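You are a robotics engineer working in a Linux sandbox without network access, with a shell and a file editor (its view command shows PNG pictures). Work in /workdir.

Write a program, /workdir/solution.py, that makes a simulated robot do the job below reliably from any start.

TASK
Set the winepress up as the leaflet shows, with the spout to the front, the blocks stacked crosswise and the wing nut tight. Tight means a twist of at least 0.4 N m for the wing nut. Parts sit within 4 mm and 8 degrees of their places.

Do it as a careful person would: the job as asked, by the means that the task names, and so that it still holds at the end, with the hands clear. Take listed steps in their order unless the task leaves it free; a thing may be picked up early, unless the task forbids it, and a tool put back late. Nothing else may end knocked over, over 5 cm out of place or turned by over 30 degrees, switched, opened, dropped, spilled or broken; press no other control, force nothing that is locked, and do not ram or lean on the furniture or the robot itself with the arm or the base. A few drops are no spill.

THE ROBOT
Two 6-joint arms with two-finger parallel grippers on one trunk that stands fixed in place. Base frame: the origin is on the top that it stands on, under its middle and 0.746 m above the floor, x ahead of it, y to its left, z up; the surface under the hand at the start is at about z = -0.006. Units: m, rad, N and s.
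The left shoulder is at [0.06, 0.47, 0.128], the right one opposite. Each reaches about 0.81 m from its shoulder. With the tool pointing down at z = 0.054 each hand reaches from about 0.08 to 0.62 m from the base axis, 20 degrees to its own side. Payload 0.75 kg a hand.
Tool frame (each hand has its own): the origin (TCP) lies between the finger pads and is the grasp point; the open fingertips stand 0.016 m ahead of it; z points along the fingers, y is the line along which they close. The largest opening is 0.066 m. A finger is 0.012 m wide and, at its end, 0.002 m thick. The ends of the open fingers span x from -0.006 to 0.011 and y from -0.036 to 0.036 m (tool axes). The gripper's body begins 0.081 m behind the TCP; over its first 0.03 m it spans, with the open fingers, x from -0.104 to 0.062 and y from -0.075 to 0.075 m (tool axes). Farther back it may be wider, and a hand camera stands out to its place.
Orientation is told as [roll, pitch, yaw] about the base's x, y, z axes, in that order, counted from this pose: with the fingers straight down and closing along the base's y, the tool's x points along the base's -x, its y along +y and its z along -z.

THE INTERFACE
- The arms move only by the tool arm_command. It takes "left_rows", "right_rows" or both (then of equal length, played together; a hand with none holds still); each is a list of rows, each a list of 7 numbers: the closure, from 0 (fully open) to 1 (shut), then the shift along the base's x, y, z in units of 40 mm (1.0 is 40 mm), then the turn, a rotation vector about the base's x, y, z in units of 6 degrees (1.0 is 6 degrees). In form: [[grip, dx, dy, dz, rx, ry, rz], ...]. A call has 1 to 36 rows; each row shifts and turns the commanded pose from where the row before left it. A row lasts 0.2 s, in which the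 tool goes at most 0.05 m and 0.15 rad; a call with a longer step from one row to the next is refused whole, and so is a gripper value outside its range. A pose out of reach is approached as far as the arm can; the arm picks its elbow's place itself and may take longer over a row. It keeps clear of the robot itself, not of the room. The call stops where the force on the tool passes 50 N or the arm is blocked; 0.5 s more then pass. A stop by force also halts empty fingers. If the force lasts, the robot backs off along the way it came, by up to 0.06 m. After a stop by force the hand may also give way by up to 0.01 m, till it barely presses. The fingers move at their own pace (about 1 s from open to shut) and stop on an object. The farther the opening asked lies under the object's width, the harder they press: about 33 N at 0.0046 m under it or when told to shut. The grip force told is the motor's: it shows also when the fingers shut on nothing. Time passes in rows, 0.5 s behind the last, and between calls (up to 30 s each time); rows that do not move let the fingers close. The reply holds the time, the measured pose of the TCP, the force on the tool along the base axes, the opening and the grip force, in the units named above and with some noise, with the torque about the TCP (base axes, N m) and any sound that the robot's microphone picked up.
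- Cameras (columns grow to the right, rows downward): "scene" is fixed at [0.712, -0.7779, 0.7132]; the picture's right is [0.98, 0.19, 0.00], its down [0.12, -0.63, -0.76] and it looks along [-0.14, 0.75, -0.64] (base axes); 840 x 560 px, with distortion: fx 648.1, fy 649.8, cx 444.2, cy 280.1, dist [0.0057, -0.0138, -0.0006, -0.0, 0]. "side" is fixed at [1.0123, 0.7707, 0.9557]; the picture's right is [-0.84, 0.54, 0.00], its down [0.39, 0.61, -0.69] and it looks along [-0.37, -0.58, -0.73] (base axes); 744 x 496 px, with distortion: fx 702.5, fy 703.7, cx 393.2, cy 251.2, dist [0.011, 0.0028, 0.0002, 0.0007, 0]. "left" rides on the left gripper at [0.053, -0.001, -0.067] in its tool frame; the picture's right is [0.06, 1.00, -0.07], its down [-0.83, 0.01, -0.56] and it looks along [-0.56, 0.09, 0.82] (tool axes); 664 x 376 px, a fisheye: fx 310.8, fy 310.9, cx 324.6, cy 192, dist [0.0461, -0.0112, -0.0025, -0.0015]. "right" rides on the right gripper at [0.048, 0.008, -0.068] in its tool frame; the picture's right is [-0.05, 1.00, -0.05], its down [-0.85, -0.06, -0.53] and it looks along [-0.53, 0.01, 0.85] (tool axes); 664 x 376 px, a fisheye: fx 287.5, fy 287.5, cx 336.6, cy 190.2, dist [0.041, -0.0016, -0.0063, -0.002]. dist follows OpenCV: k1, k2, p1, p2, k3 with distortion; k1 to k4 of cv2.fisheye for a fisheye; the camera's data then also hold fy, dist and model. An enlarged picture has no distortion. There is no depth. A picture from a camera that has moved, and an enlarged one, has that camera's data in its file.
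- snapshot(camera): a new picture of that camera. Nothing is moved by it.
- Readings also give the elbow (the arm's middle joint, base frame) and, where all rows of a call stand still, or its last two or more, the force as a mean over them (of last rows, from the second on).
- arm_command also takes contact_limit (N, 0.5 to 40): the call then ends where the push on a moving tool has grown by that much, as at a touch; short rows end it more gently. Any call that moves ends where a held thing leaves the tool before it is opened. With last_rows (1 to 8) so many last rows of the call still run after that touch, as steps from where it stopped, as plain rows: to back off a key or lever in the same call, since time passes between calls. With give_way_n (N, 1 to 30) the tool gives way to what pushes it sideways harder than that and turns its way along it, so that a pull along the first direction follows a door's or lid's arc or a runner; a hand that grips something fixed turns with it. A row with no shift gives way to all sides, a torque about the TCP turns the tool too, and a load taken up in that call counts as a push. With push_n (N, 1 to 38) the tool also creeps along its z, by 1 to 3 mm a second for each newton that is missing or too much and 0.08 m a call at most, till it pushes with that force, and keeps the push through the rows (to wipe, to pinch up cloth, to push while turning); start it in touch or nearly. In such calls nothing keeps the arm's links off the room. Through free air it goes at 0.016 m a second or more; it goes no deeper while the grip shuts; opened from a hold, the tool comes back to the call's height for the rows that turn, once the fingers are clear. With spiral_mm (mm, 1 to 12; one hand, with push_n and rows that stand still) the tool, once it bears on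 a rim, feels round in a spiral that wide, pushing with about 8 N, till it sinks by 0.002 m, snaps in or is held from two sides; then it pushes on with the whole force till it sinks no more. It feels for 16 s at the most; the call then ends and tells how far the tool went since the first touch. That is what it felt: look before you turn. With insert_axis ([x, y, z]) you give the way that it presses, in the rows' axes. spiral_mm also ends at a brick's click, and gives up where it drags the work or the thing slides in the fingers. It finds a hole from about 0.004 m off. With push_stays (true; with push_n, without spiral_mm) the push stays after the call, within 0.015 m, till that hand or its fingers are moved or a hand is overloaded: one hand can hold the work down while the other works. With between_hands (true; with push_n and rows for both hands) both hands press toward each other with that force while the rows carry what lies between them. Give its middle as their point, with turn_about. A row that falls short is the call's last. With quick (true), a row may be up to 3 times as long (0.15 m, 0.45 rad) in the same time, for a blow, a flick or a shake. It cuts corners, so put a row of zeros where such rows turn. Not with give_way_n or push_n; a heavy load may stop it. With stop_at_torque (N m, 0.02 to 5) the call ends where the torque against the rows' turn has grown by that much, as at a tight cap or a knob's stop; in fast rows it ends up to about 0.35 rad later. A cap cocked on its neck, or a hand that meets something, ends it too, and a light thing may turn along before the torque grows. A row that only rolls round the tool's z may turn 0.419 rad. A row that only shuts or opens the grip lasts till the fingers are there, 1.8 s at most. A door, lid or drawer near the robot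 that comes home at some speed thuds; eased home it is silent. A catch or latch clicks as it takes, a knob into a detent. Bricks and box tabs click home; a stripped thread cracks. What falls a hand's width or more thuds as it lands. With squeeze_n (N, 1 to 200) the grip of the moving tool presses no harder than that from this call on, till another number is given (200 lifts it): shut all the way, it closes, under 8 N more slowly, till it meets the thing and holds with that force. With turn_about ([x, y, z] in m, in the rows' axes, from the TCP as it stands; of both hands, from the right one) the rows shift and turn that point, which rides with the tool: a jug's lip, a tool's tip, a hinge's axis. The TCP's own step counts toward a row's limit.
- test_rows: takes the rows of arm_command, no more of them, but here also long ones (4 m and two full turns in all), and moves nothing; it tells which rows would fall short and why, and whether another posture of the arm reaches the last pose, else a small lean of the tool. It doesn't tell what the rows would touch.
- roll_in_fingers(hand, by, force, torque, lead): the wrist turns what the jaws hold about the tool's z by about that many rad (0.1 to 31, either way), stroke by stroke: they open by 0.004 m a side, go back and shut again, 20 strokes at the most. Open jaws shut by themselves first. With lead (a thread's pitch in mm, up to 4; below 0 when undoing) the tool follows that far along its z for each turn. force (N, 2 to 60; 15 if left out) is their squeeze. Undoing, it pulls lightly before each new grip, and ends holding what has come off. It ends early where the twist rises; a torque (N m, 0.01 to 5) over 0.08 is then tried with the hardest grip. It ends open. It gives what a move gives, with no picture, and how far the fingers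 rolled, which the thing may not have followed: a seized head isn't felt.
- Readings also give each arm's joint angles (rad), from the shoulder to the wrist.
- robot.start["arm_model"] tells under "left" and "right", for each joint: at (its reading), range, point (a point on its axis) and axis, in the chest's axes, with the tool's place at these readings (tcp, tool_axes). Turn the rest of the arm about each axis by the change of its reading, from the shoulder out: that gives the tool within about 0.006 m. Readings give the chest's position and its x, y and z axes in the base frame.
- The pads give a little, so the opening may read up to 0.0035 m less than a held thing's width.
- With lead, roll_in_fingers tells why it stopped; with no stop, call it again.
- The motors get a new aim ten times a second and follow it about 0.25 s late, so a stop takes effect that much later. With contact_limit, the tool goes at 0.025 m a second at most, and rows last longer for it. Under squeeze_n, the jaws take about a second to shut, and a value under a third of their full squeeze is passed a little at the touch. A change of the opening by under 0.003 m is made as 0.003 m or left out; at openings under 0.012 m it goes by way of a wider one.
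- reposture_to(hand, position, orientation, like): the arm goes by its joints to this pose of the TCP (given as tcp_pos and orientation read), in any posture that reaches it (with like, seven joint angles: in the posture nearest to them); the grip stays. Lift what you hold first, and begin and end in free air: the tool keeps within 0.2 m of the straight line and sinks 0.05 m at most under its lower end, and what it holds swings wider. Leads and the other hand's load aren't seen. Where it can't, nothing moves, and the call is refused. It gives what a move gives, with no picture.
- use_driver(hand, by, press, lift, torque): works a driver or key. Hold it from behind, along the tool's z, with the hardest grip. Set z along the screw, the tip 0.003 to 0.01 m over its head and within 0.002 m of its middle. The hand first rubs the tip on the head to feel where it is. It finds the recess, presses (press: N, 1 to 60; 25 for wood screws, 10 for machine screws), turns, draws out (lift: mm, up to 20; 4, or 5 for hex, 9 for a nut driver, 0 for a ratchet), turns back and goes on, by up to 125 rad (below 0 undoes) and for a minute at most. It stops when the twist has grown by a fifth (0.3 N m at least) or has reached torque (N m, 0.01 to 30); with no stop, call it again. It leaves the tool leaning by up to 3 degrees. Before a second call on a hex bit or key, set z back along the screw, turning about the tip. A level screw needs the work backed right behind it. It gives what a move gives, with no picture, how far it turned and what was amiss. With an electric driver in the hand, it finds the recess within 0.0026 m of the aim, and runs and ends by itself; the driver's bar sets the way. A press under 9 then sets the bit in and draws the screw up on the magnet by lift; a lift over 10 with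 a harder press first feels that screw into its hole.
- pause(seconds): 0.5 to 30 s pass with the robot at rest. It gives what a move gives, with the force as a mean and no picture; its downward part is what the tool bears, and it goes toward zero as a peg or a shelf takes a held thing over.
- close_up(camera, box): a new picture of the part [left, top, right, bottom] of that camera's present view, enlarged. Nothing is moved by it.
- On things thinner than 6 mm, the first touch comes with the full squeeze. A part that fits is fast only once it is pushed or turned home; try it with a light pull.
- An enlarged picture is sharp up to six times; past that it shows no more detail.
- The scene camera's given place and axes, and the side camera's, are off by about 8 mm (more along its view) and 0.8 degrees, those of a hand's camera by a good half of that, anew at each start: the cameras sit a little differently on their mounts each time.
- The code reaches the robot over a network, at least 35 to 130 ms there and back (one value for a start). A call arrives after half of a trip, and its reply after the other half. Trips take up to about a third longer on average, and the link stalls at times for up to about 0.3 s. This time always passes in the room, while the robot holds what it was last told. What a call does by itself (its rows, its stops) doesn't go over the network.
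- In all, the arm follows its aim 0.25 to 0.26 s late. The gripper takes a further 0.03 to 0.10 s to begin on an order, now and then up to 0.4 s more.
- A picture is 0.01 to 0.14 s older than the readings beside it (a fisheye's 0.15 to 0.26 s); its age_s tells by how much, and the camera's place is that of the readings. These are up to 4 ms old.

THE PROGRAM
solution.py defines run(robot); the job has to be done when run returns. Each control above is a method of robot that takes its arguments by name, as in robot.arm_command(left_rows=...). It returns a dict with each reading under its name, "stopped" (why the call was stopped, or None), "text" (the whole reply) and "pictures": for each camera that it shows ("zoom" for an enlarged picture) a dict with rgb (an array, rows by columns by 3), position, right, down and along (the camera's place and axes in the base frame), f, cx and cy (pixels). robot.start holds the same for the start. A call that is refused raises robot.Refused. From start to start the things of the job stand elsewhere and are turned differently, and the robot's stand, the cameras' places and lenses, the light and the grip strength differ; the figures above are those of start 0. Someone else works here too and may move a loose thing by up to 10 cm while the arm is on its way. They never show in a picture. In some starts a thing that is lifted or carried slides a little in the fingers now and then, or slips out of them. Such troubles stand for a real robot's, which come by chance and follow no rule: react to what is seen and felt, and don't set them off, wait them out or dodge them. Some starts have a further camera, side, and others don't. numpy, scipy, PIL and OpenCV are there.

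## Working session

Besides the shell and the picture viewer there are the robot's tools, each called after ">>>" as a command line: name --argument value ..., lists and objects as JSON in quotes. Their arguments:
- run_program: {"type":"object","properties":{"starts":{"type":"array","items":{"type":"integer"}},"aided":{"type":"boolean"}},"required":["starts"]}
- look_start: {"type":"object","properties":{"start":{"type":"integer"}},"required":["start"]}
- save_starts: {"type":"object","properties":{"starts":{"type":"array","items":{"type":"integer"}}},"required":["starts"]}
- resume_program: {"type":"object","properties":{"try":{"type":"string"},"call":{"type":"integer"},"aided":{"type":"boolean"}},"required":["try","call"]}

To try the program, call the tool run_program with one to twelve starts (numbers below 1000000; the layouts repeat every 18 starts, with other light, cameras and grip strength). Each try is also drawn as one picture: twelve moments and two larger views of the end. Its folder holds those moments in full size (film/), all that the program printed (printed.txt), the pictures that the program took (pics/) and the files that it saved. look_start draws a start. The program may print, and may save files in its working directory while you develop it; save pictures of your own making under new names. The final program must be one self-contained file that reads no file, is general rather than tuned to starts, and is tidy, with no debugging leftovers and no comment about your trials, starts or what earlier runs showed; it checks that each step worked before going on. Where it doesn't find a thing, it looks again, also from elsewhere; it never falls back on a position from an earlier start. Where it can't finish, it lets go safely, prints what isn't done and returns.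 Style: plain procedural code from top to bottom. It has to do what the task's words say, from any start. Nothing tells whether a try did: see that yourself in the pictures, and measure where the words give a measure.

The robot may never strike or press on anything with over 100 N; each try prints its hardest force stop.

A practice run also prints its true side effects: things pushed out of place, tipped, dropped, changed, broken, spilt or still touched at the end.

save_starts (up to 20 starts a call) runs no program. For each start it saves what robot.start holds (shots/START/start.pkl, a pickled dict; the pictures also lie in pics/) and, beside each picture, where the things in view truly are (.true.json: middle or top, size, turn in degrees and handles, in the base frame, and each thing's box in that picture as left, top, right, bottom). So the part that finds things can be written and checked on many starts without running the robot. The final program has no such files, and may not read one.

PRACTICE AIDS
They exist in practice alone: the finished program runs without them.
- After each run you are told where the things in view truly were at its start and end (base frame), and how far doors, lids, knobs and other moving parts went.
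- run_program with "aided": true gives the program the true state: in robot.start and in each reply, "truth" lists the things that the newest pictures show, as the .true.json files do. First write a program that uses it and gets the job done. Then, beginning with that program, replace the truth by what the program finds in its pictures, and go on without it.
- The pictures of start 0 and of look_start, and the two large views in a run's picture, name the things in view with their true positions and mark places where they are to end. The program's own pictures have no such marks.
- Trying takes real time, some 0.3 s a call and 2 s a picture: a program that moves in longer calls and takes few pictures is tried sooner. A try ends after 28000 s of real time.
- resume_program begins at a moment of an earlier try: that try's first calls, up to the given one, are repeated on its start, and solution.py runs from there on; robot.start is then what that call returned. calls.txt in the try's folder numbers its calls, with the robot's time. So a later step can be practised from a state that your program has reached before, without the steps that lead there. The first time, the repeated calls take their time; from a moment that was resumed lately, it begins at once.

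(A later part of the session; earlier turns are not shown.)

```bash
cd /workdir; f=runs/054_start111/log.txt; n=$(grep -n "STEP pan" $f | head -1 | cut -d: -f1); sed -n "$n,$((n+95))p" $f | cut -c1-215 | sed 's/f[-+]\(righ\|left\):[0-9]* //g'
```

```text
c49 t109 STEP pan
c49 t109 PLAN 0.2 right pan goal
c49 t109 PICK pan right at [ 386.4 -274.8    4.3] grip [ 37.7 -65.3  15.5] tilt 37 wall 715
c50 t116   travel right [-2.7 -1.   1.2 -1.5  0.   0.3]
c51 t116   look right pan:56 moon2:76 nut:69 | pan true [   5.1 -282.8    0. ] y131 t0 err [-24.1 -10.4   0.1] y-33 t0
c53 t120   glide right [-0.4  0.2 -1.8 -0.1  0.2  0.1]
c54 t120   look right pan:57 moon2:76 nut:56 | pan true [   5.1 -282.8    0. ] y131 t0 err [-23.9 -10.5   0.1] y-33 t0
c55 t122   glide right [-1.9 -2.  -0.4 -0.2 -0.  -0.2]
c56 t124   glide right [-0.4 -0.6 -1.5 -0.1 -0.1 -0.1]
c57 t125   glide right [ 1.1 -0.6 -0.1  0.1  0.  -0.1]
c58 t126   shut right 0.004
c59 t128   glide right [ 0.7  1.7  1.2  0.3 -0.1  0.2]
c59 t128  mass 0.173
c60 t128   look right pan:44 moon2:74 | pan true [   6.8 -280.6   25. ] y131 t1 err [-24.2 -10.5   0.5] y-33 t1
c60 t128 PLAN 0.0 right pan goal
c60 t128  put_on
c62 t140   travel right [ 4.6  3.4 -8.1 -0.7  1.   0.1]
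c65 t140   look right pan:35 nut:65 | pan true [  2.4   1.9 224. ] y-144 t4 err [  7.8 -23.    2.4] y-35 t4
c65 t140   look left stand:80 moon1:59 nut:69 pan:47 | pan true [  2.4   1.9 224. ] y-144 t4 err [  7.6 -22.8   2.6] y-35 t4
c65 t140   look scene stand:79 basket:66 block1:83 block3:84 block4:67 plate:77 pan:56 | pan true [  2.4   1.9 224. ] y-144 t4 err [  8.  -23.1   2.3] y-35 t4
c65 t140  line_up
c66 t143   glide right [ 1.8 -1.  -0.1 -0.6  0.2  0.2]
c67 t144   glide right [ 0.4 -0.5 -3.7 -0.2  0.2 -0.2]
c68 t146   glide right [-1.2 -0.8 -2.7 -0.4  0.4 -0.2]
c69 t147   glide right [-0.5 -0.1 -0.6 -0.   0.  -0. ]
c72 t147   look right pan:44 nut:75 | pan true [  0.4   0.5 220. ] y-145 t0 err [  6.4 -24.4  -0. ] y-35 t0
c72 t147   look left stand:81 moon1:69 nut:69 pan:49 | pan true [  0.4   0.5 220. ] y-145 t0 err [  6.7 -24.3   0.5] y-35 t0
c72 t147   look scene stand:81 basket:68 block1:86 block3:85 block4:66 plate:77 pan:58 | pan true [  0.4   0.5 220. ] y-145 t0 err [  6.8 -24.3   0.4] y-35 t0
c73 t150   glide right [-0.6  0.8  2.5  0.5 -0.2 -0.1]
c75 t150   look right pan:49 nut:79 | pan true [ -0.8   1.4 203. ] y-145 t1 err [  7.5 -24.2   0.9] y-35 t0
c75 t150   look left stand:85 nut:65 pan:50 | pan true [ -0.8   1.4 203. ] y-145 t1 err [  7.4 -24.2   0.9] y-35 t0
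c75 t150  sinks True 167.3
c76 t154   glide right [-1.5 -1.3 -1.9  0.3  0.3 -0.3]
c78 t154   look right pan:46 nut:78 | pan true [ -0.5  -0.6 158. ] y-145 t1 err [  6.9 -24.3   0.8] y-35 t0
c78 t154   look left stand:63 basket:65 moon1:69 pan:54 | pan true [ -0.5  -0.6 158. ] y-145 t1 err [  7.1 -24.1   0.8] y-35 t0
c78 t154  sinks True 126.2
c79 t157   glide right [-0.2 -1.8 -1.3 -0.2  0.  -0.5]
c81 t157   look right pan:47 nut:77 | pan true [  0.6  -1.5 117. ] y-145 t0 err [  7.1 -23.7   0.7] y-35 t0
c81 t157   look left stand:69 basket:77 moon1:79 pan:62 | pan true [  0.6  -1.5 117. ] y-145 t0 err [  6.7 -23.6   0.6] y-35 t0
c81 t157  sinks True 85.2
c82 t161   glide right [-0.3 -0.5  0.  -0.1 -0.2  0.3]
c84 t161   look right pan:46 nut:71 | pan true [-0.5 -0.6 77. ] y-145 t0 err [  7.3 -24.1   0.8] y-35 t0
c84 t161   look left stand:63 basket:75 nut:70 pan:62 | pan true [-0.5 -0.6 77. ] y-145 t0 err [  7.  -23.9   0.8] y-35 t0
c84 t161  sinks True 44.1
c85 t165   glide right [-0.5 -1.1  1.3  0.   0.1 -0.1]
c87 t165   look right pan:48 nut:65 | pan true [-0.5 -0.6 37. ] y-145 t0 err [  7.7 -23.8   1.1] y-35 t0
c87 t165   look left stand:69 basket:63 nut:68 pan:65 | pan true [-0.5 -0.6 37. ] y-145 t0 err [  7.3 -23.8   1. ] y-35 t0
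c87 t165  sinks True 3.0
c88 t167   glide right [-0.5 -1.1 -0.2 -0.   0.2 -0.3]
c89 t168   glide right [ 1.3  1.3 -0.7  0.  -0.1  0.1]
c90 t170   glide right [ 0.3  0.4  0.1  0.1 -0.2 -0.1]
c91 t171   glide right [-0.4 -0.1  1.1 -0.   0.  -0. ]
c91 t171  let_go
c94 t176   glide right [ 1.4 -0.6  0.9  0.3 -0.1  0.2]
c97 t176   look right stand:47 pan:63 basket:59 block1:76 block3:79 block4:66 plate:58 nut:71 | pan true [-0.5 -0.6 33. ] y-145 t0 err [  7.2 -23.6   1. ] y-35 t0
c97 t176   look left stand:71 pan:64 basket:62 nut:72 | pan true [-0.5 -0.6 33. ] y-145 t0 err [  7.3 -23.2   1.3] y-35 t0
c97 t176   look scene stand:60 pan:55 basket:67 block1:88 block3:81 block4:62 | pan true [-0.5 -0.6 33. ] y-145 t0 err [  7.5 -23.3   1.1] y-35 t0
c97 t176 TURN pan -144.0
c97 t176   look right stand:48 pan:67 basket:62 block1:74 block3:79 block4:66 plate:58 nut:70 | pan true [-0.5 -0.6 33. ] y-145 t0 err [-0.1  0.1  1.1] y0 t0
c97 t176   look left stand:72 pan:72 basket:63 nut:72 | pan true [-0.5 -0.6 33. ] y-145 t0 err [0.  0.3 1.1] y-0 t0
c97 t176   look scene stand:76 pan:72 basket:67 block1:88 block3:81 block4:62 | pan true [-0.5 -0.6 33. ] y-145 t0 err [0.1 0.3 1.1] y-0 t0
c97 t176 SITS False pan [  -0.5   -0.3    0.2   -0.    -0.1 -145.2] | pan true [-0.5 -0.6 33. ] y-145 t0 err [0.1 0.3 1.1] y-0 t0
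c97 t176 PLAN 3.1 right pan [354.1  -0.  260. ]
c97 t176 PICK pan right at [416.2   6.5  37.3] grip [37.7 65.4 15.5] tilt 45 wall 857
c99 t186   travel right [ 1.1 -0.6 -1.3 -0.7 -0.4  0.4]
c100 t186   look right pan:63 basket:55 moon1:60 block3:71 block4:67 nut:64 | pan true [-0.5 -0.6 33. ] y-145 t0 err [0.1 0.3 1.1] y-0 t0
c102 t190   glide right [-1.8 -0.4 -2.3 -0.5  0.1 -0.3]
c103 t190   look right pan:69 basket:56 moon1:63 nut:66 | pan true [-0.5 -0.6 33. ] y-145 t0 err [0.3 0.5 1.1] y-0 t0
c104 t192   glide right [-0.6 -1.3 -1.3 -0.4 -0.   0.1]
c105 t193   shut right 0.0026
c106 t193 STOPPED stopped in row 8 (right hand): the held thing left the tool; the commanded pose is now the measured one
c106 t196 PRINT Mishap: the right arm stopped: stopped in row 8 (right hand): the held thing left the tool; the commanded pose is now the measured one.
c106 t196 RECOVER
c110 t197   look right stand:9 pan:39 basket:42 moon1:60 block1:5 block3:7 block4:43 nut:65 | pan true [ 0.9  0.  33. ] y-142 t0 err [  5.2   3.6 -24.6] y-5 t1
c110 t197   look left stand:9 pan:14 basket:60 nut:54 | pan true [ 0.9  0.  33. ] y-142 t0 err [  5.1   3.3 -24.6] y-5 t1
c110 t197   look scene stand:19 pan:20 basket:64 block1:89 block3:82 block4:64 | pan true [ 0.9  0.  33. ] y-142 t0 err [  4.9   3.5 -24.5] y-5 t1
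c110 t197 SURVEY missing [] s 1.000/0.998 [6. 3. 0.] front -1 pan [  5.   3. -25.] y-6 wall 891
c110 t197 STEP pan
c110 t197 PLAN 4.2 right pan [ 353.2 -155.7    3.1]
c110 t197 PICK pan right at [421.9   9.2  11.6] grip [-65.4  37.8  15.5] tilt 45 wall 895
c112 t212   travel right [-1.9  0.7 -4.1 -0.7  2.1  0.5]
c113 t212   look right stand:5 pan:38 basket:49 block1:85 block2:74 block3:77 block4:77 | pan true [-0.1  0.6 33. ] y-130 t0 err [  1.5   3.7 -21.7] y-17 t0
c115 t212   look right stand:6 pan:39 basket:47 block1:83 block2:74 block3:79 block4:76 | pan true [-0.1  0.6 33. ] y-130 t0 err [  1.4   3.8 -21.6] y-18 t0
c115 t212   look scene stand:49 pan:17 basket:69 block1:89 block3:80 block4:64 | pan true [-0.1  0.6 33. ] y-130 t0 err [  1.4   3.8 -21.6] y-18 t0
c115 t212 JUMP stand [-2.9 -1.2  0.  -0.  -0.   0.7]
c115 t212   look right stand:8 pan:38 basket:47 block1:83 block2:74 block3:79 block4:76 | pan true [-0.1  0.6 33. ] y-130 t0 err [  4.3   5.3 -21.6] y-19 t0
c115 t212   look scene stand:55 pan:18 basket:69 block1:89 block3:80 block4:64 | pan true [-0.1  0.6 33. ] y-130 t0 err [  4.2   5.2 -21.6] y-19 t0
c117 t212   look right stand:6 pan:37 basket:49 block1:83 block2:74 block3:79 block4:78 | pan true [-0.1  0.6 33. ] y-130 t0 err [  4.1   5.2 -21.5] y-19 t0
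c117 t212   look scene stand:52 pan:19 basket:68 block1:89 block3:81 block4:66 | pan true [-0.1  0.6 33. ] y-130 t0 err [  4.1   5.2 -21.5] y-19 t0
c119 t218   glide right [ 3.5 -0.5  1.4  0.2 -0.1 -0.4]
c120 t219   glide right [ 1.1 -1.9  3.6  0.1 -0.5 -0.3]
c121 t220   glide right [ 0.1  0.8  3.   0.  -0.1  0.2]
c122 t220   look right stand:6 pan:29 basket:22 block1:68 block2:26 block3:38 block4:26 | pan true [ 0.7 -1.6 33. ] y-120 t0 err [  4.7   9.3 -21.5] y-29 t0
c124 t220   look right stand:7 pan:29 basket:20 block1:68 block2:31 block3:45 block4:28 | pan true [ 0.7 -1.6 33. ] y-120 t0 err [  4.7   9.3 -21.4] y-29 t0
c124 t220   look scene stand:58 pan:17 basket:71 block1:88 block3:80 block4:64 | pan true [ 0.7 -1.6 33. ] y-120 t0 err [  4.7   9.2 -21.4] y-29 t0
c126 t220   look right stand:7 pan:28 basket:25 block1:68 block2:30 block3:40 block4:27 | pan true [ 0.7 -1.6 33. ] y-120 t0 err [  4.7   9.2 -21.4] y-29 t0
```

View /workdir/runs/054_start111/film.png

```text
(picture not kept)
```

```bash
cd /workdir && grep -n "SURVEY\|TURN" runs/054_start111/log.txt | head -5 | cut -c1-200; f=runs/054_start117/log.txt; n=$(grep -n "STOPPED" $f | head -1 | cut -d: -f1); sed -n "$((n-6)),\$p" $f | grep -v "look \(scene\)" | cut -c1-200 | sed 's/f[-+]\(righ\|left\):[0-9]* //g; s/\(block[1-4]\|moon[12]\|nut\|plate\):[0-9]* //g' | awk '/STEP basket/{p=1} {if (p || NR<14) print}' | head -90
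```

```text
13:c18 t49 SURVEY missing [] s 0.991/0.998 [1. 0. 4.] front 0 pan [-8. -0. -0.] y148 wall 546
39:c41 t98 SURVEY missing [] s 0.999/0.998 [2. 1. 1.] front 0 pan [-7. -3.  1.] y148 wall 690
47:c49 t109 TURN stand 0.0
48:c49 t109 SURVEY missing [] s 0.999/0.998 [3. 1. 1.] front 0 pan [-8. -3.  0.] y147 wall 714
106:c97 t176 TURN pan -144.0
c47 t112   travel right [-2.9 -3.8 -8.9  0.3  1.7 -0.3]
c48 t112   look right stand:59 pan:64 basket:36 | pan true [-218.    31.3    0.4] y118 t0 err [-0.4  0. 
c50 t116   glide right [-0.2 -1.1 -1.8  0.1  0.2  0.1]
c51 t116   look right stand:60 pan:68 basket:58 | pan true [-218.    31.3    0.4] y118 t0 err [-0.3 -0.  -0.5] y0 t0
c52 t118   glide right [ 0.3  0.5 -0.3 -0.   0.1 -0.3]
c53 t120   shut right 0.0023
c54 t120 STOPPED stopped in row 8 (right hand): the held thing left the tool; the commanded pose is now the measured one
c54 t122 PRINT Mishap: the right arm stopped: stopped in row 8 (right hand): the held thing left the tool; the commanded pose is now the measured one.
c54 t122 RECOVER
c58 t124   look right stand:55 pan:61 basket:55 | pan true [-222.    29.9    0.4] y121 t0 err [ 0.3 -1.4 -0.7] y-2 t0
c58 t124   look left stand:81 pan:60 | pan true [-222.    29.9    0.4] y121 t0 err [ 0.  -1.2 -0.5] y-1 t0
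c58 t124 SURVEY missing [] s 0.971/0.970 [-2.  1. -1.] front -0 wall 784
c58 t124 STEP pan
c109 t204 STEP basket
c109 t204 PLAN 2.2 left basket goal
c111 t214   travel right [ 2.1  2.9  3.4 -2.   0.5 -0.8]
c112 t214   look right stand:54 pan:48 basket:55 | pan true [-1.   0.1 33.4] y2 t0 err [ 0.4  0.3 -0.6] y0 t0
c112 t214 PICK basket left at [401.  158.8   7.9] grip [ 0.  49.8 65.9] tilt 52 wall 998
c113 t219   travel left [-0.   1.3 -0.1 -0.1  0.5 -0.1]
c114 t219   look left stand:62 pan:62 basket:66 | basket true [186.5 -13.1   0.6] y161 t0 err [-0.2  0.5 -0.6] y-0 t0
c116 t223   glide left [-1.9  1.3 -1.9  0.   0.2  0.1]
c117 t225   glide left [-1.   0.6 -0.6  0.2  0.2  0.1]
c118 t225   look left pan:47 basket:67 stand:47 | basket true [186.5 -13.1   0.6] y161 t0 err [-0.1  0.4 -0.6] y-0 t0
c119 t227   glide left [ 0.3  1.1  0.6 -0.2  0.   0.2]
c120 t228   shut left 0.0049
c121 t230   glide left [ 0.3  1.5 -1.6  0.6 -0.4 -0.3]
c121 t230  mass 0.711
c122 t230   look left basket:18 | basket true [185.4  -9.7  16.6] y163 t10 err [ 2.4 -4.   7. ] y-3 t1
c122 t230 JUMP basket [-0.4 -7.8 11.9  4.  -8.3 -5. ]
c122 t230   look left basket:71 | basket true [185.4  -9.7  16.6] y163 t10 err [ 0.8  0.4 -0. ] y-1 t10
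c122 t230 PLAN 2.9 left basket goal
c122 t230  put_on
c123 t237   travel left [ 3.2 -3.3 -2.8  0.3 -0.   0.4]
c126 t237   look left basket:62 | basket true [ -4.8  -1.9 227.6] y-179 t4 err [1.2 1.6 0.3] y-0 t3
c126 t237   look right stand:72 basket:47 | basket true [ -4.8  -1.9 227.6] y-179 t4 err [1.  1.4 0. ] y-1 t3
c126 t237  line_up
c127 t240   glide left [  2.8  -5.4 -21.1   1.4   1.3  -0.1]
c128 t242   glide left [  3.4  -3.4 -17.7   1.8   0.7  -0. ]
c128 t242 PRINT Mishap: something is in the left hand's way.
c128 t242 RECOVER
c128 t242 SURVEY missing [] s 0.971/0.970 [-2.  1. -0.] front -0 basket [  0.   2. -31.] y-1 wall 1065
c131 t242   look left basket:41 | basket true [ -3.9  -2.2 195.6] y-180 t2 err [1.3 0.1 1.2] y-0 t2
c131 t242   look right stand:67 pan:65 basket:48 | basket true [ -3.9  -2.2 195.6] y-180 t2 err [1.  0.3 0.9] y-0 
c131 t242 TURN pan 0.0
c131 t242 MISPLACED [] pa(-1,0 y2) ba(-4,-2 y-180)
c131 t242 STEP basket
c131 t242 PLAN 5.6 left basket goal
c131 t242  put_on
c134 t242   look left basket:68 | basket true [ -3.9  -2.2 195.6] y-180 t2 err [1.  0.5 0.3] y0 t2
c134 t242   look right stand:77 pan:69 basket:60 | basket true [ -3.9  -2.2 195.6] y-180 t2 err [0.6 0.6 0.4] y-0
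c134 t242  line_up
c135 t242 STOPPED stopped in row 4 (left hand): the force on the tool passed its limit at 50 N (the readings are from after the stop); the commanded pose is now the measured one
c135 t247 PRINT Mishap: the left arm stopped: stopped in row 4 (left hand): the force on the tool passed its limit at 50 N (the readings are from after the stop); the commanded pose is now the measure
c135 t247 RECOVER
c135 t247 SURVEY missing [] s 0.972/0.970 [-2.  1. -0.] front -0 basket [ -2.   3. -38.] y0 wall 1093
c138 t247   look left basket:60 | basket true [ -0.2  -0.2 157.6] y-179 t4 err [ 0.3 -0.4  1.3] y-0 t4
c138 t247   look right stand:63 pan:63 basket:54 | basket true [ -0.2  -0.2 157.6] y-179 t4 err [ 0.2 -0
c138 t247 TURN pan 0.0
c138 t247 MISPLACED [] pa(-1,0 y2) ba(-0,-0 y-179)
c138 t247 STEP basket
c138 t247 PLAN 6.3 left basket [359.  166.9   8.1]
c138 t247  put_down
c139 t254   glide left [  7.2  -9.6 -48.7   4.1   2.9   0.8]
c139 t254 PRINT Mishap: no free way for the left arm.
c139 t254 RECOVER
c139 t254 SURVEY missing [] s 0.972/0.970 [-2.  1. -0.] front -0 basket [ 6. -6.  7.] y0 wall 1121
c142 t254   look left basket:16 | basket true [ -6.4  -2.5 159.6] y-179 t10 err [-0.4 -0.9  4.9] y0 t9
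c142 t254   look right stand:57 pan:57 basket:25 | basket true [ -6.4  -2.5 159.6] y-179 t10 err [-0.4 -
c142 t254 JUMP stand [-0.5 -1.2  0.  -0.  -0.   0.9]
c142 t254   look left basket:16 | basket true [ -6.4  -2.5 159.6] y-179 t10 err [ 0.5 -1.5  4.9] y-1 t9
c142 t254   look right stand:62 pan:62 basket:25 | basket true [ -6.4  -2.5 159.6] y-179 t10 err [ 0.7 -
c142 t254 TURN pan 0.0
c142 t254 MISPLACED [] pa(-2,0 y2) ba(-6,-3 y-179)
c142 t254 STEP basket
c142 t254 PLAN 6.4 left basket [363.9 112.7   8. ]
c142 t254  put_down
c142 t254 PRINT Mishap: out of the left arm's reach.
c142 t254 RECOVER
c142 t254 SURVEY missing [] s 0.972/0.970 [-2.  2. -1.] front -0 basket [3. 1. 6.] y-1 wall 1131
c145 t254   look left basket:16 | basket true [ -6.4  -2.5 159.6] y-179 t10 err [ 0.9 -2.3  5.8] y-1 t9
c145 t254   look right stand:61 pan:61 basket:17 | basket true [ -6.4  -2.5 159.6] y-179 t10 err [ 0.9 -
c145 t254 TURN pan 0.0
c145 t254 MISPLACED [] pa(-2,0 y2) ba(-6,-3 y-179)
c145 t254 STEP basket
c145 t254 PLAN 6.6 left basket [423.9 227.9   8. ]
c145 t254  put_down
c145 t254 PRINT Mishap: out of the left arm's reach.
c145 t254 RECOVER
c145 t254 SURVEY missing [] s 0.972/0.970 [-2.  2. -1.] front -0 basket [3. 1. 6.] y-1 wall 1149
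c148 t254   look left basket:16 | basket true [ -6.4  -2.5 159.6] y-179 t10 err [ 0.9 -2.4  5.8] y-1 t9
```

```bash
cd /workdir && f=runs/054_start89/log.txt; n=$(grep -n "STEP nut" $f | head -1 | cut -d: -f1); sed -n "$n,$((n+32))p" $f | cut -c1-260 | sed 's/f[-+]\(righ\|left\):[0-9]* //g; s/\(block[1-4]\|moon[12]\|pan\|basket\|plate\):[0-9]* //g'; cat src/g_search.py
```

```text
c491 t824 STEP nut
c491 t824 PLAN 1.0 right nut goal
c493 t831   travel left [ 0.3  1.2  5.   0.1 -0.8  0.2]
c494 t831   look left stand:68 | plate true [  0.7  -0.  163.1] y85 t0 err [ 0.6 -0.4  0.6] y20 t0
c494 t831 PICK nut right at [ 615.2 -180.2    6.2] grip [ 0.   0.  12.9] tilt 52 wall 2063
c495 t836   travel right [-1.1 -4.4 -6.5  0.3  1.4  0.1]
c496 t836   look right stand:55 nut:72 | nut true [194.  188.5   0.6] y-170 t0 err [ 0.6 -0.5 -1.4] y-1 t0
c498 t840   glide right [-0.2 -0.3 -6.5 -0.1  0.5 -0.2]
c499 t842   glide right [ 0.7  0.9  3.7  0.4 -0.1  0.2]
c500 t842   look right stand:47 nut:73 | nut true [194.  188.5   0.6] y-170 t0 err [ 0.8 -0.6 -1.4] y-1 t0
c501 t844   glide right [-4.4  0.1 -3.1  0.1  0.3  0.1]
c502 t846   glide right [ 1.5  0.6  0.4 -0.3 -0.3  0.1]
c503 t847   glide right [ 0.5  0.5  3.2  0.  -0.3  0. ]
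c504 t848   glide right [-2.  -0.5 -0.5 -0.1 -0.   0.1]
c505 t850   glide right [ 0.8  0.4  1.  -0.1 -0.1  0.2]
c506 t852   shut right 0.0278
c507 t854   glide right [ 1.6  0.2 -0.5  0.1 -0.   0.1]
c507 t854  mass 0.101
c508 t854   look right nut:64 stand:62 | nut true [193.8 190.5  24.6] y-170 t0 err [ 0.8 -0.7 -0.6] y-1 t1
c508 t854 PLAN 0.0 right nut goal
c508 t854  put_on
c509 t854 STOPPED stopped in row 7 (right hand): the held thing left the tool; the commanded pose is now the measured one
c509 t858 PRINT Mishap: the right arm stopped: stopped in row 7 (right hand): the held thing left the tool; the commanded pose is now the measured one.
c509 t858 RECOVER
c513 t859   look right stand:64 nut:5 | nut true [174.6 202.9  -2.4] y177 t90 err [-24.7 -54.6   3.7] y7 t6
c513 t859   look left stand:80 | nut true [174.6 202.9  -2.4] y177 t90 err [-25.1 -54.5   3.5] y7 t6
c513 t859   look scene stand:81 nut:5 | nut true [174.6 202.9  -2.4] y177 t90 err [-24.5 -55.2   3.9] y7 t6
c514 t864   travel left [ 0.8 -2.3 -5.5  0.7  0.3  0.1]
c516 t868   travel left [-0.4 -1.7  4.2 -0.8  0.   0.2]
c518 t872   travel right [ 5.1  0.3  9.  -1.8 -0.4  0.8]
c521 t878   travel right [-4.5  1.9  3.6  0.2 -0.1  0.6]
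c525 t864   look left stand:64 
c525 t868   look left stand:65 
# ---------------------------------------------------------------- finding things

SEARCHED = np.array([[0.15, -0.7], [0.8, 0.7]])
# For each kind: the turn after which it looks alike, the step of the turns to try, and a match that leaves no doubt.
SEARCHES = {"stand": (120, 12, 0.65), "basket": (180, 12, 0.6), "pan": (360, 12, 0.48), "plate": (1, 1, 0.6),
            "block": (180, 6, 0.7), "nut": (180, 10, 0.58), "moon": (360, 10, 0.62)}
CELL = 0.0025
SURE_MATCH = 0.42


def seen_from_above(view, height):
    """A picture's edge directions as they would lie on a level plane at this height, over the searched area."""
    y, x = np.meshgrid(*[np.arange(*SEARCHED[:, axis], CELL) for axis in (1, 0)], indexing="ij")
    points = apply(inverse(place(eye(view["camera"]))), np.dstack([x, y, np.full(x.shape, height)]))
    pixels = project(view, points)
    inside = (in_picture(view, pixels) & (points[..., 2] > 0.02)).astype(np.uint8)
    smooth = cv2.GaussianBlur(view["rgb"], (0, 0), 0.3 * CELL * view["f"] / np.median(norm(points[::9, ::9])))
    directions = prepared({"rgb": sample(smooth, pixels)}, None)["directions"] * cv2.erode(inside, np.ones((5, 5)))[..., None]
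    return cv2.GaussianBlur(directions, (0, 0), 0.7) - 0.7 * cv2.GaussianBlur(directions, (0, 0), 5)


def board_level():
    """The height of the board: that of the stand's feet, or till they are found a board's thickness over the table."""
    return place("stand")[2, 3] if known(["stand"]) else 0.006


def candidates(view, name):
    """The upright poses at which the top edges of a thing agree best with a picture, with their scores."""
    note(view["reply"])
    model, ground = SHAPES[kind(name)], board_level()
    on_top = model["sharp"] & (np.abs(model["along"][:, 2]) < 0.7) & (np.maximum(model["face_a"][:, 2], model["face_b"][:, 2]) > 0.7)
    points, along = model["points"][on_top] * factors(name), model["along"][on_top]
    layers, reach = np.round(points[:, 2] / 0.008), int(norm(points[:, :2]).max() / CELL) + 2
    fields = {layer: cv2.split(seen_from_above(view, ground + points[layers == layer, 2].mean())) for layer in np.unique(layers)}
    turns, scores = about(Z, np.arange(0, *SEARCHES[kind(name)][:2]) * DEG), []
    for turned in turns:
        cells = np.round(apply(turned, points)[:, 1::-1] / CELL).astype(int) + reach
        wanted, score = doubled(unit(np.cross(apply(turned, along), Z))) / len(points), 0
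        for layer, channels in fields.items():
            template = np.zeros((2 * reach + 1, 2 * reach + 1, 2), np.float32)
            np.add.at(template, tuple(cells[layers == layer].T), wanted[layers == layer])
            score += sum(cv2.filter2D(field, -1, part, borderType=cv2.BORDER_CONSTANT) for field, part in zip(channels, cv2.split(template)))
        scores.append(score)
    best = np.max(scores, 0)
    peaks = np.nonzero((best == cv2.dilate(best, np.ones((5, 5)))) & (best > 0.08))
    poses = frame(np.c_[SEARCHED[0] + CELL * np.c_[peaks[::-1]], np.full(len(peaks[0]), ground)]) @ turns[np.argmax(scores, 0)[peaks]]
    probes = apply(inverse(place(eye(view["camera"]))) @ poses, skin(name)[:12])
    possible = (hidden(probes.reshape(-1, 3), screens(view["camera"])).reshape(-1, 12).mean(1) < 0.45) & ~overlaps(name, poses)
    return [(score, pose, view) for score, pose in zip(best[peaks][possible], poses[possible])]


def overlaps(name, poses, things=THINGS[2:], share=0.15):
    """For each pose, whether a thing would cover the same ground there as another one of these, with more than a share of it."""
    taken = np.vstack([-X] + [apply(place(thing), skin(thing)) for thing in known(things) if thing != name and not carrier(thing)])
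    return np.isfinite(cKDTree(taken[:, :2]).query(apply(poses, skin(name)[:100])[..., :2], distance_upper_bound=0.0015)[0]).mean(-1) > share


def enter(name, pose):
    """Starts a thing's entry at a pose that was found in pictures which have been fitted to the stand."""
    assume(name, pose, np.array([0.009, 0.009, 0, 0, 0, 0.05]) * (name == "stand"))
    tied = np.eye(len(state["doubt"]))
    tied[entry(name)] = np.linalg.solve(influence(name)[:, entry(name)], influence("stand"))
    state["doubt"] = tied @ state["doubt"] @ tied.T


def suppose(name, pose, views):
    """Starts a thing at a pose and fits it to these pictures in their order. Gives how well it matches on average."""
    enter(name, pose)
    swing = 0.007 / norm(skin(name)[:, :2]).max()
    tilt, matches = swing if name in PARTS else 0.002, []
    loosen([name], np.array([0.008, 0.008, 0.006, tilt, tilt, swing]), middle_of(name))
    for view in views:
        note(view["reply"])
        matches += fit(view, [name]).values()
        if np.mean(matches or [0]) < GOOD_MATCH:
            return 0.0
    return np.mean(matches)


def trial(name, pose, views):
    """How well a thing would match if it started at this pose, and where it would come to lie. Nothing is learned."""
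    before = saved()
    result = suppose(name, pose, views), place(name)
    state.update(before)
    return result


def best_turned(name, pose, views, margin=0.0):
    """The turn of a round thing at which its legs, handles, wings or spout agree best. It has to beat the given one by a margin."""
    period, stride, _ = SEARCHES[name]
    poses, totals = pose @ about(Z, wrapped(np.arange(0, period, stride / 2), period) * DEG), np.zeros(1)
    for view in views:
        note(view["reply"])
        scores = np.array([agreement(view, name, turned, 0.002) for turned in poses])
        scores[0] += margin
        totals = totals + scores * np.median(scores)
    return poses[totals.argmax()]


def discover(what, views, sure):
    """Finds those missing things of a kind that match at least this well in these pictures, level with the board by preference."""
    if what != "stand" and not known(["stand"]):
        return
    missing, tried = [name for name in THINGS if kind(name) == what and not known([name])], []
    ranked = sorted((found for view in views for name in missing[:1] for found in candidates(view, name)), key=lambda found: -found[0])
    for _, pose, view in ranked[:8 + 6 * len(missing)]:
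        if not any(match > SEARCHES[what][2] and norm(difference(pose, fitted)[:2]) < 0.008 for match, fitted, _ in tried):
            in_order = sorted(views, key=lambda further: further is not view)
            match, fitted = trial(missing[0], pose, in_order)
            if match:
                match, fitted = trial(missing[0], best_turned(what, fitted, views) if what in ("stand", "basket", "pan") else fitted, in_order)
            tried.append((match, fitted, in_order))
    for match, fitted, in_order in sorted(tried, key=lambda found: 10 * abs(found[1][2, 3] - board_level()) - found[0]):
        if missing and match > sure and not overlaps(what, fitted):
            name = missing.pop(0)
            state["matches"][name] = suppose(name, fitted, in_order)


def find_board(views):
    """Looks for two pairs of parallel edges around the stand, in the sum of all pictures as seen from above."""
    centre, total, best = place("stand")[:3, 3], 0, (-np.inf,)
    for view in views:
        note(view["reply"])
        total = total + seen_from_above(view, centre[2])
    along, across = np.arange(-0.6, 0.6, CELL), np.arange(-0.3, 0.3, CELL)

    def edge_pair(offsets, strength, size):
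        fits = (offsets[:, None] < -0.05) & (offsets > 0.05) & (np.abs((offsets - offsets[:, None]) / size - 1) < 0.05)
        low, high = np.unravel_index(np.where(fits, strength[:, None] + strength, -np.inf).argmax(), fits.shape)
        return strength[low] + strength[high], offsets[low], offsets[high]

    for angle in np.arange(0, np.pi, 0.5 * DEG):
        pose = frame(centre) @ about(Z, angle)
        points = apply(pose, np.dstack([*np.meshgrid(along, across), np.zeros((len(across), len(along)))]))
        crosswise = sample(total, (points[..., :2] - SEARCHED[0]) / CELL) @ doubled(pose[:2, 0])
        sides, near, far = edge_pair(across, -crosswise[:, np.abs(along) < 0.38].mean(1), BOARD_SIZE[1])
        ends, first, last = edge_pair(along, crosswise[(across > near) & (across < far)].mean(0), BOARD_SIZE[0])
        if sides + ends > best[0]:
            best = sides + ends, pose @ frame([(first + last) / 2, (near + far) / 2, 0]), [last - first, far - near] / BOARD_SIZE
    if best[0] > 1.2:
        enter("board", best[1])
        state["belief"]["size"] = np.r_[scale(), best[2], 1, 1, 1]


def find_leaflet(views):
    """Tries the outline of the leaflet's front at all places between the robot and the stand."""
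    model, (x, _, z) = SHAPES["leaflet"], place("stand")[:3, 3]
    front = np.flatnonzero(np.minimum(model["face_a"][:, 1], model["face_b"][:, 1]) < -0.8)[::15]
    spots = frame([(a, b, z - 0.0115) for a in np.arange(0.05, x - 0.15, 0.008) for b in np.arange(-0.35, 0.35, 0.008)])
    poses = spots @ about(Z, np.arange(60, 121, 2) * DEG)[:, None]
    scores = np.zeros(poses.shape[:2])
    for view in views:
        note(view["reply"])
        field = cv2.GaussianBlur(view["directions"], (0, 0), 2.5) - cv2.GaussianBlur(view["directions"], (0, 0), 9)
        for score, seen in zip(scores, inverse(place(eye(view["camera"]))) @ poses):
            pixels, normals = edge_pixels(view, apply(seen, model["points"][front]), model["along"][front] @ seen[0, :3, :3].T)
            score += ((sample(field, pixels) * doubled(normals)).sum(2) * in_picture(view, pixels)).sum(1)
    ranked, tried = poses.reshape(-1, 4, 4)[np.argsort(-scores.ravel())], []
    for _ in range(12):
        tried.append(trial("leaflet", ranked[0], views))
        ranked = ranked[norm(apply(ranked, skin("leaflet")[:5]) - apply(ranked[0], skin("leaflet")[:5])).max(1) > 0.025]
    match, fitted = max(tried, key=lambda found: found[0])
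    if match > SURE_MATCH:
        enter("leaflet", fitted)


def paleness(view):
    """For each gap between the stand's legs, how much paler the rim is in its middle than beside it; nan if that doesn't show."""
    back, offsets, result = inverse(place(eye(view["camera"]))) @ place("stand"), np.arange(-44, 44, 0.5), []
    for middle in (270, 30, 150):
        angles = (middle + offsets) * DEG
        rim = apply(back, swept(np.array([0.0595, 0.029]) * scale(), angles))
        square_on = (-unit(rim) * (swept((1, 0), angles) @ back[:3, :3].T)).sum(1)
        shows = (square_on > 0.25) & in_picture(view, project(view, rim)) & ~hidden(rim, screens(view["camera"]))
        red, green, _ = sample(view["rgb"].astype(np.float32), project(view, rim[None]))[0].T
        within, beside = [(green / (red + 1))[shows & part] for part in (np.abs(offsets) < 12, np.abs(offsets) > 24)]
        result.append(np.median(within) / np.median(beside) if len(within) > 28 and len(beside) > 15 else np.nan)
    return result
```

```bash
cd /workdir && export OMP_NUM_THREADS=1 OPENBLAS_NUM_THREADS=1 && cat > tmp/sag.py <<'EOF'
exec(open('dev/off.py').read())
run=sys.argv[1]; c0,c1=int(sys.argv[2]),int(sys.argv[3])
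restore(run,'end')
def load(f):
    f=open(f,'rb'); o=[]
    while True:
        try: o.append(pickle.load(f))
        except EOFError: return o
R={r[0]:r for r in load(f'runs/{run}/rows.pkl')}
np.set_printoptions(precision=3,suppress=True,linewidth=220)
for d in load(f'runs/{run}/drives.pkl'):
    if c0<=d['c']<=c1:
        h=d['h']; q=d['q']; upper,fore,pose=links('left',q)
        e,w,t=[norm((at-upper)[:2,3]) for at in (fore,fore@frame(X*FOREARM),pose)]
        print(d['c'],h,'q',q,'err',q-d['path'][-1],'\n     tau',d['tau'].round(2),'aimtau',((d['aim']-q)*STIFFNESS).round(2),'own %.1f tcp %.3f'%(7*e+15*w+4*t,t),'w',d['w'][2].round(1),'F',R[d['c']][2][h+'_ft_force'],R[d['c']][2].get(h+'_mean force'), 'dq1 %.3f'%(d['path'][-1][1]-d['path'][max(-len(d['path']),-3)][1]))
EOF
python3 tmp/sag.py 054_start117 119 140; grep -h -A14 "PICK basket" runs/05[034]*/log.txt runs/04[6]*/log.txt | grep mass | awk '{print $4}' | sort -n | tr '\n' ' '; grep -n "^MASS" src/*.py
```

```text
119 left q [-0.435  0.174  2.156 -1.295  0.837  2.117] err [ 0.004 -0.002  0.003 -0.005  0.003  0.004] 
     tau [-0.25  1.59  1.59 -0.1  -0.32 -0.09] aimtau [-1.28  1.89  0.63  0.26 -0.7  -0.07] own 7.4 tcp 0.422 w 0.0 F [3.4, 0.9, 5.3] [2.66, 0.6, 5.58] dq1 0.031
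121 left q [-0.434  0.118  2.127 -1.219  0.865  2.012] err [ 0.001  0.    -0.001  0.013 -0.004 -0.   ] 
     tau [-0.16 -6.56 -4.37 -0.5   0.56  0.3 ] aimtau [-0.55 -5.94 -4.19 -1.4   1.1   0.1 ] own 7.3 tcp 0.422 w -5.9 F [1.0, -1.9, -18.6] [1.42, -1.18, -17.64] dq1 -0.022
123 left q [-0.92   0.417  0.886 -0.253  1.048  0.501] err [-0.002  0.022 -0.027  0.01   0.006 -0.011] 
     tau [-0.08 -2.07 -4.74  0.1  -1.43  0.3 ] aimtau [-0.02 -4.63  2.67 -0.79 -2.63  0.5 ] own 10.6 tcp 0.607 w -7.0 F [-14.4, 19.5, -17.5] [-13.67, 18.63, -17.67] dq1 0.063
127 left q [-0.941  0.41   1.003 -0.207  0.969  0.524] err [ 0.     0.035  0.002 -0.006 -0.004  0.001] 
     tau [ -0.59 -13.19  -2.43   0.2   -1.51   0.33] aimtau [ -0.49 -13.77  -1.72   0.66  -1.16   0.32] own 10.7 tcp 0.608 w -7.0 F [29.8, -38.3, 4.0] [28.11, -36.12, 4.26] dq1 -0.020
128 left q [-0.942  0.407  0.993 -0.194  0.982  0.523] err [-0.001  0.032 -0.007  0.008  0.008  0.   ] 
     tau [ -0.31 -13.43  -5.98   0.13  -1.28   0.25] aimtau [ -0.32 -13.43  -3.52  -0.43  -1.62   0.31] own 10.7 tcp 0.607 w -7.0 F [19.3, -24.9, -5.2] [13.07, -16.62, -12.23] dq1 -0.017
139 left q [-0.943  0.549  0.803 -0.174  1.157  0.467] err [-0.002  0.085 -0.01   0.008  0.009 -0.02 ] 
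     tau [-0.01 -0.98 -4.17  0.02 -0.64  0.39] aimtau [ -0.06 -13.06  -2.49  -0.48  -1.69   0.88] own 11.4 tcp 0.618 w -7.0 F [-19.8, 25.8, -18.9] [-19.05, 25.31, -18.94] dq1 0.017
0.300 0.300 0.315 0.323 0.343 0.353 0.370 0.371 0.377 0.434 0.454 0.475 0.480 0.485 0.524 0.539 0.566 0.606 0.625 0.627 0.637 0.638 0.641 0.648 0.666 0.666 0.674 0.677 0.682 0.706 0.711 0.718 0.779 0.789 0.791 src/b_shapes.py:43:MASS = {"pan": 0.14, "basket": 0.6, "moon": 0.04, "block": 0.02, "plate": 0.2, "nut": 0.1, "stand": 0.0}
```

```bash
cd /workdir && export OMP_NUM_THREADS=1 OPENBLAS_NUM_THREADS=1 && cat > tmp/sag2.py <<'EOF'
exec(open('dev/off.py').read())
restore('054_start117','end')
def load(f):
    f=open(f,'rb'); o=[]
    while True:
        try: o.append(pickle.load(f))
        except Exception: return o
rows=[]
for f in sorted(glob.glob('runs/0[345]*/drives.pkl')):
    D=[d for d in load(f)]
    o=[]; m=None; qs=[]
    for p,d in zip(D,D[1:]):
        if d.get('held')=='basket' and 'put_on' in d.get('by',[]) and p['h']==d['h']:
            q=d['path'][-1]; upper,fore,pose=links('left',q)
            e,w,t=[norm((at-upper)[:2,3]) for at in (fore,fore@frame(X*FOREARM),pose)]
            m=-d['w'][2]/9.81; own=7*e+15*w+4*t; qs.append(q[1])
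            if q[1]<p['q'][1]-.004 and not o: o=[own+11.8*m*t,own,t,m,q[1]-p['q'][1],d['q'][1]-q[1],d['tau'][1],own-8*w-d['tau'][1]]
    if o: rows.append((o,f[5:-11],qs))
for o,f,qs in sorted(rows,key=lambda r:-r[0][0])[:32]: print(f.ljust(14),'load %.1f own %.1f tcp %.3f m %.2f dq %.3f err %.3f tau %.1f tot %.1f'%tuple(o),'q1 %.3f %.3f min %.3f end %.3f'%(qs[0],qs[1],min(qs),qs[-1]))
print(len(rows))
EOF
python3 tmp/sag2.py
```

```text
046_start1848  load 15.6 own 10.9 tcp 0.616 m 0.64 dq -0.008 err 0.002 tau -8.7 tot 15.8 q1 0.420 0.451 min 0.420 end 0.455
054_start117   load 15.5 own 10.5 tcp 0.602 m 0.71 dq -0.043 err 0.035 tau -13.2 tot 20.0 q1 0.395 0.375 min 0.375 end 0.375
038_start70    load 15.3 own 10.6 tcp 0.614 m 0.65 dq -0.005 err 0.002 tau -9.1 tot 16.0 q1 0.351 0.375 min 0.351 end 0.474
046_start1923  load 15.2 own 10.0 tcp 0.565 m 0.79 dq -0.014 err 0.003 tau -9.2 tot 15.6 q1 0.310 0.318 min 0.292 end 0.361
047_start1848  load 15.2 own 10.6 tcp 0.609 m 0.64 dq -0.058 err 0.005 tau -8.8 tot 15.7 q1 0.428 0.393 min 0.384 end 0.481
030_start55    load 15.1 own 10.4 tcp 0.592 m 0.67 dq -0.035 err 0.005 tau -8.7 tot 15.5 q1 0.386 0.369 min 0.357 end 0.442
038_start66    load 15.1 own 10.2 tcp 0.585 m 0.70 dq -0.020 err 0.000 tau -9.2 tot 15.8 q1 0.341 0.341 min 0.331 end 0.431
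053_start109   load 15.0 own 10.4 tcp 0.588 m 0.67 dq -0.037 err 0.002 tau -8.5 tot 15.2 q1 0.381 0.363 min 0.350 end 0.436
050_start108   load 14.9 own 10.4 tcp 0.593 m 0.65 dq -0.145 err 0.029 tau -1.6 tot 8.3 q1 0.372 0.358 min 0.350 end 0.445
038_start63    load 14.9 own 10.3 tcp 0.594 m 0.66 dq -0.006 err 0.006 tau -8.4 tot 15.1 q1 0.310 0.346 min 0.310 end 0.414
030_start59    load 14.9 own 10.7 tcp 0.614 m 0.58 dq -0.009 err 0.008 tau -7.9 tot 14.9 q1 0.394 0.412 min 0.394 end 0.493
054_start126   load 14.9 own 10.2 tcp 0.583 m 0.68 dq -0.119 err 0.017 tau -9.0 tot 15.6 q1 0.345 0.332 min 0.325 end 0.422
050_start99    load 14.7 own 10.4 tcp 0.604 m 0.61 dq -0.006 err 0.006 tau -7.8 tot 14.5 q1 0.345 0.355 min 0.345 end 0.463
054_start118   load 14.7 own 9.7 tcp 0.541 m 0.79 dq -0.038 err 0.004 tau -9.1 tot 15.3 q1 0.299 0.273 min 0.261 end 0.353
054_start113   load 14.6 own 10.2 tcp 0.589 m 0.64 dq -0.129 err 0.033 tau -2.0 tot 8.6 q1 0.336 0.299 min 0.276 end 0.397
054_start112   load 14.5 own 9.8 tcp 0.558 m 0.71 dq -0.065 err 0.025 tau -1.7 tot 8.0 q1 0.296 0.281 min 0.274 end 0.378
039_start60    load 14.5 own 9.6 tcp 0.553 m 0.75 dq -0.016 err 0.027 tau -1.5 tot 7.7 q1 0.258 0.240 min 0.231 end 0.320
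050_start98    load 14.4 own 9.4 tcp 0.543 m 0.78 dq -0.024 err -0.002 tau -8.4 tot 14.5 q1 0.246 0.234 min 0.229 end 0.339
047_start73    load 14.4 own 10.3 tcp 0.589 m 0.59 dq -0.035 err -0.003 tau -7.8 tot 14.5 q1 0.374 0.353 min 0.342 end 0.433
046_start1804  load 14.4 own 9.7 tcp 0.553 m 0.72 dq -0.064 err 0.034 tau -1.9 tot 8.1 q1 0.281 0.275 min 0.267 end 0.375
043_start73    load 14.3 own 10.4 tcp 0.589 m 0.57 dq -0.038 err 0.009 tau -7.8 tot 14.6 q1 0.395 0.364 min 0.354 end 0.441
047_start1804  load 14.3 own 9.8 tcp 0.550 m 0.69 dq -0.053 err 0.024 tau -1.7 tot 8.0 q1 0.295 0.289 min 0.281 end 0.386
043_start72    load 14.3 own 10.5 tcp 0.596 m 0.53 dq -0.112 err 0.032 tau -0.8 tot 7.7 q1 0.388 0.376 min 0.367 end 0.456
043_start91    load 14.1 own 10.4 tcp 0.589 m 0.54 dq -0.025 err 0.005 tau -7.6 tot 14.3 q1 0.379 0.363 min 0.352 end 0.439
046_start1819  load 14.1 own 10.4 tcp 0.589 m 0.52 dq -0.042 err 0.002 tau -7.6 tot 14.3 q1 0.395 0.371 min 0.360 end 0.447
047_start1819  load 14.0 own 10.4 tcp 0.586 m 0.53 dq -0.033 err -0.006 tau -7.3 tot 14.0 q1 0.381 0.365 min 0.355 end 0.442
039_start62    load 14.0 own 9.6 tcp 0.557 m 0.68 dq -0.024 err 0.006 tau -8.3 tot 14.4 q1 0.260 0.243 min 0.239 end 0.349
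050_start103   load 13.9 own 9.6 tcp 0.557 m 0.64 dq -0.018 err 0.012 tau -1.3 tot 7.5 q1 0.266 0.251 min 0.245 end 0.346
030_start56    load 13.7 own 9.5 tcp 0.538 m 0.67 dq -0.021 err 0.005 tau -8.1 tot 14.2 q1 0.254 0.246 min 0.242 end 0.360
038_start61    load 13.7 own 9.6 tcp 0.542 m 0.63 dq -0.029 err -0.009 tau -7.6 tot 13.8 q1 0.267 0.263 min 0.254 end 0.359
050_start102   load 13.6 own 10.4 tcp 0.579 m 0.48 dq -0.016 err -0.004 tau -6.6 tot 13.3 q1 0.368 0.368 min 0.362 end 0.470
046_start1805  load 13.6 own 10.5 tcp 0.591 m 0.45 dq -0.039 err 0.005 tau -6.7 tot 13.5 q1 0.405 0.382 min 0.364 end 0.448
57
```

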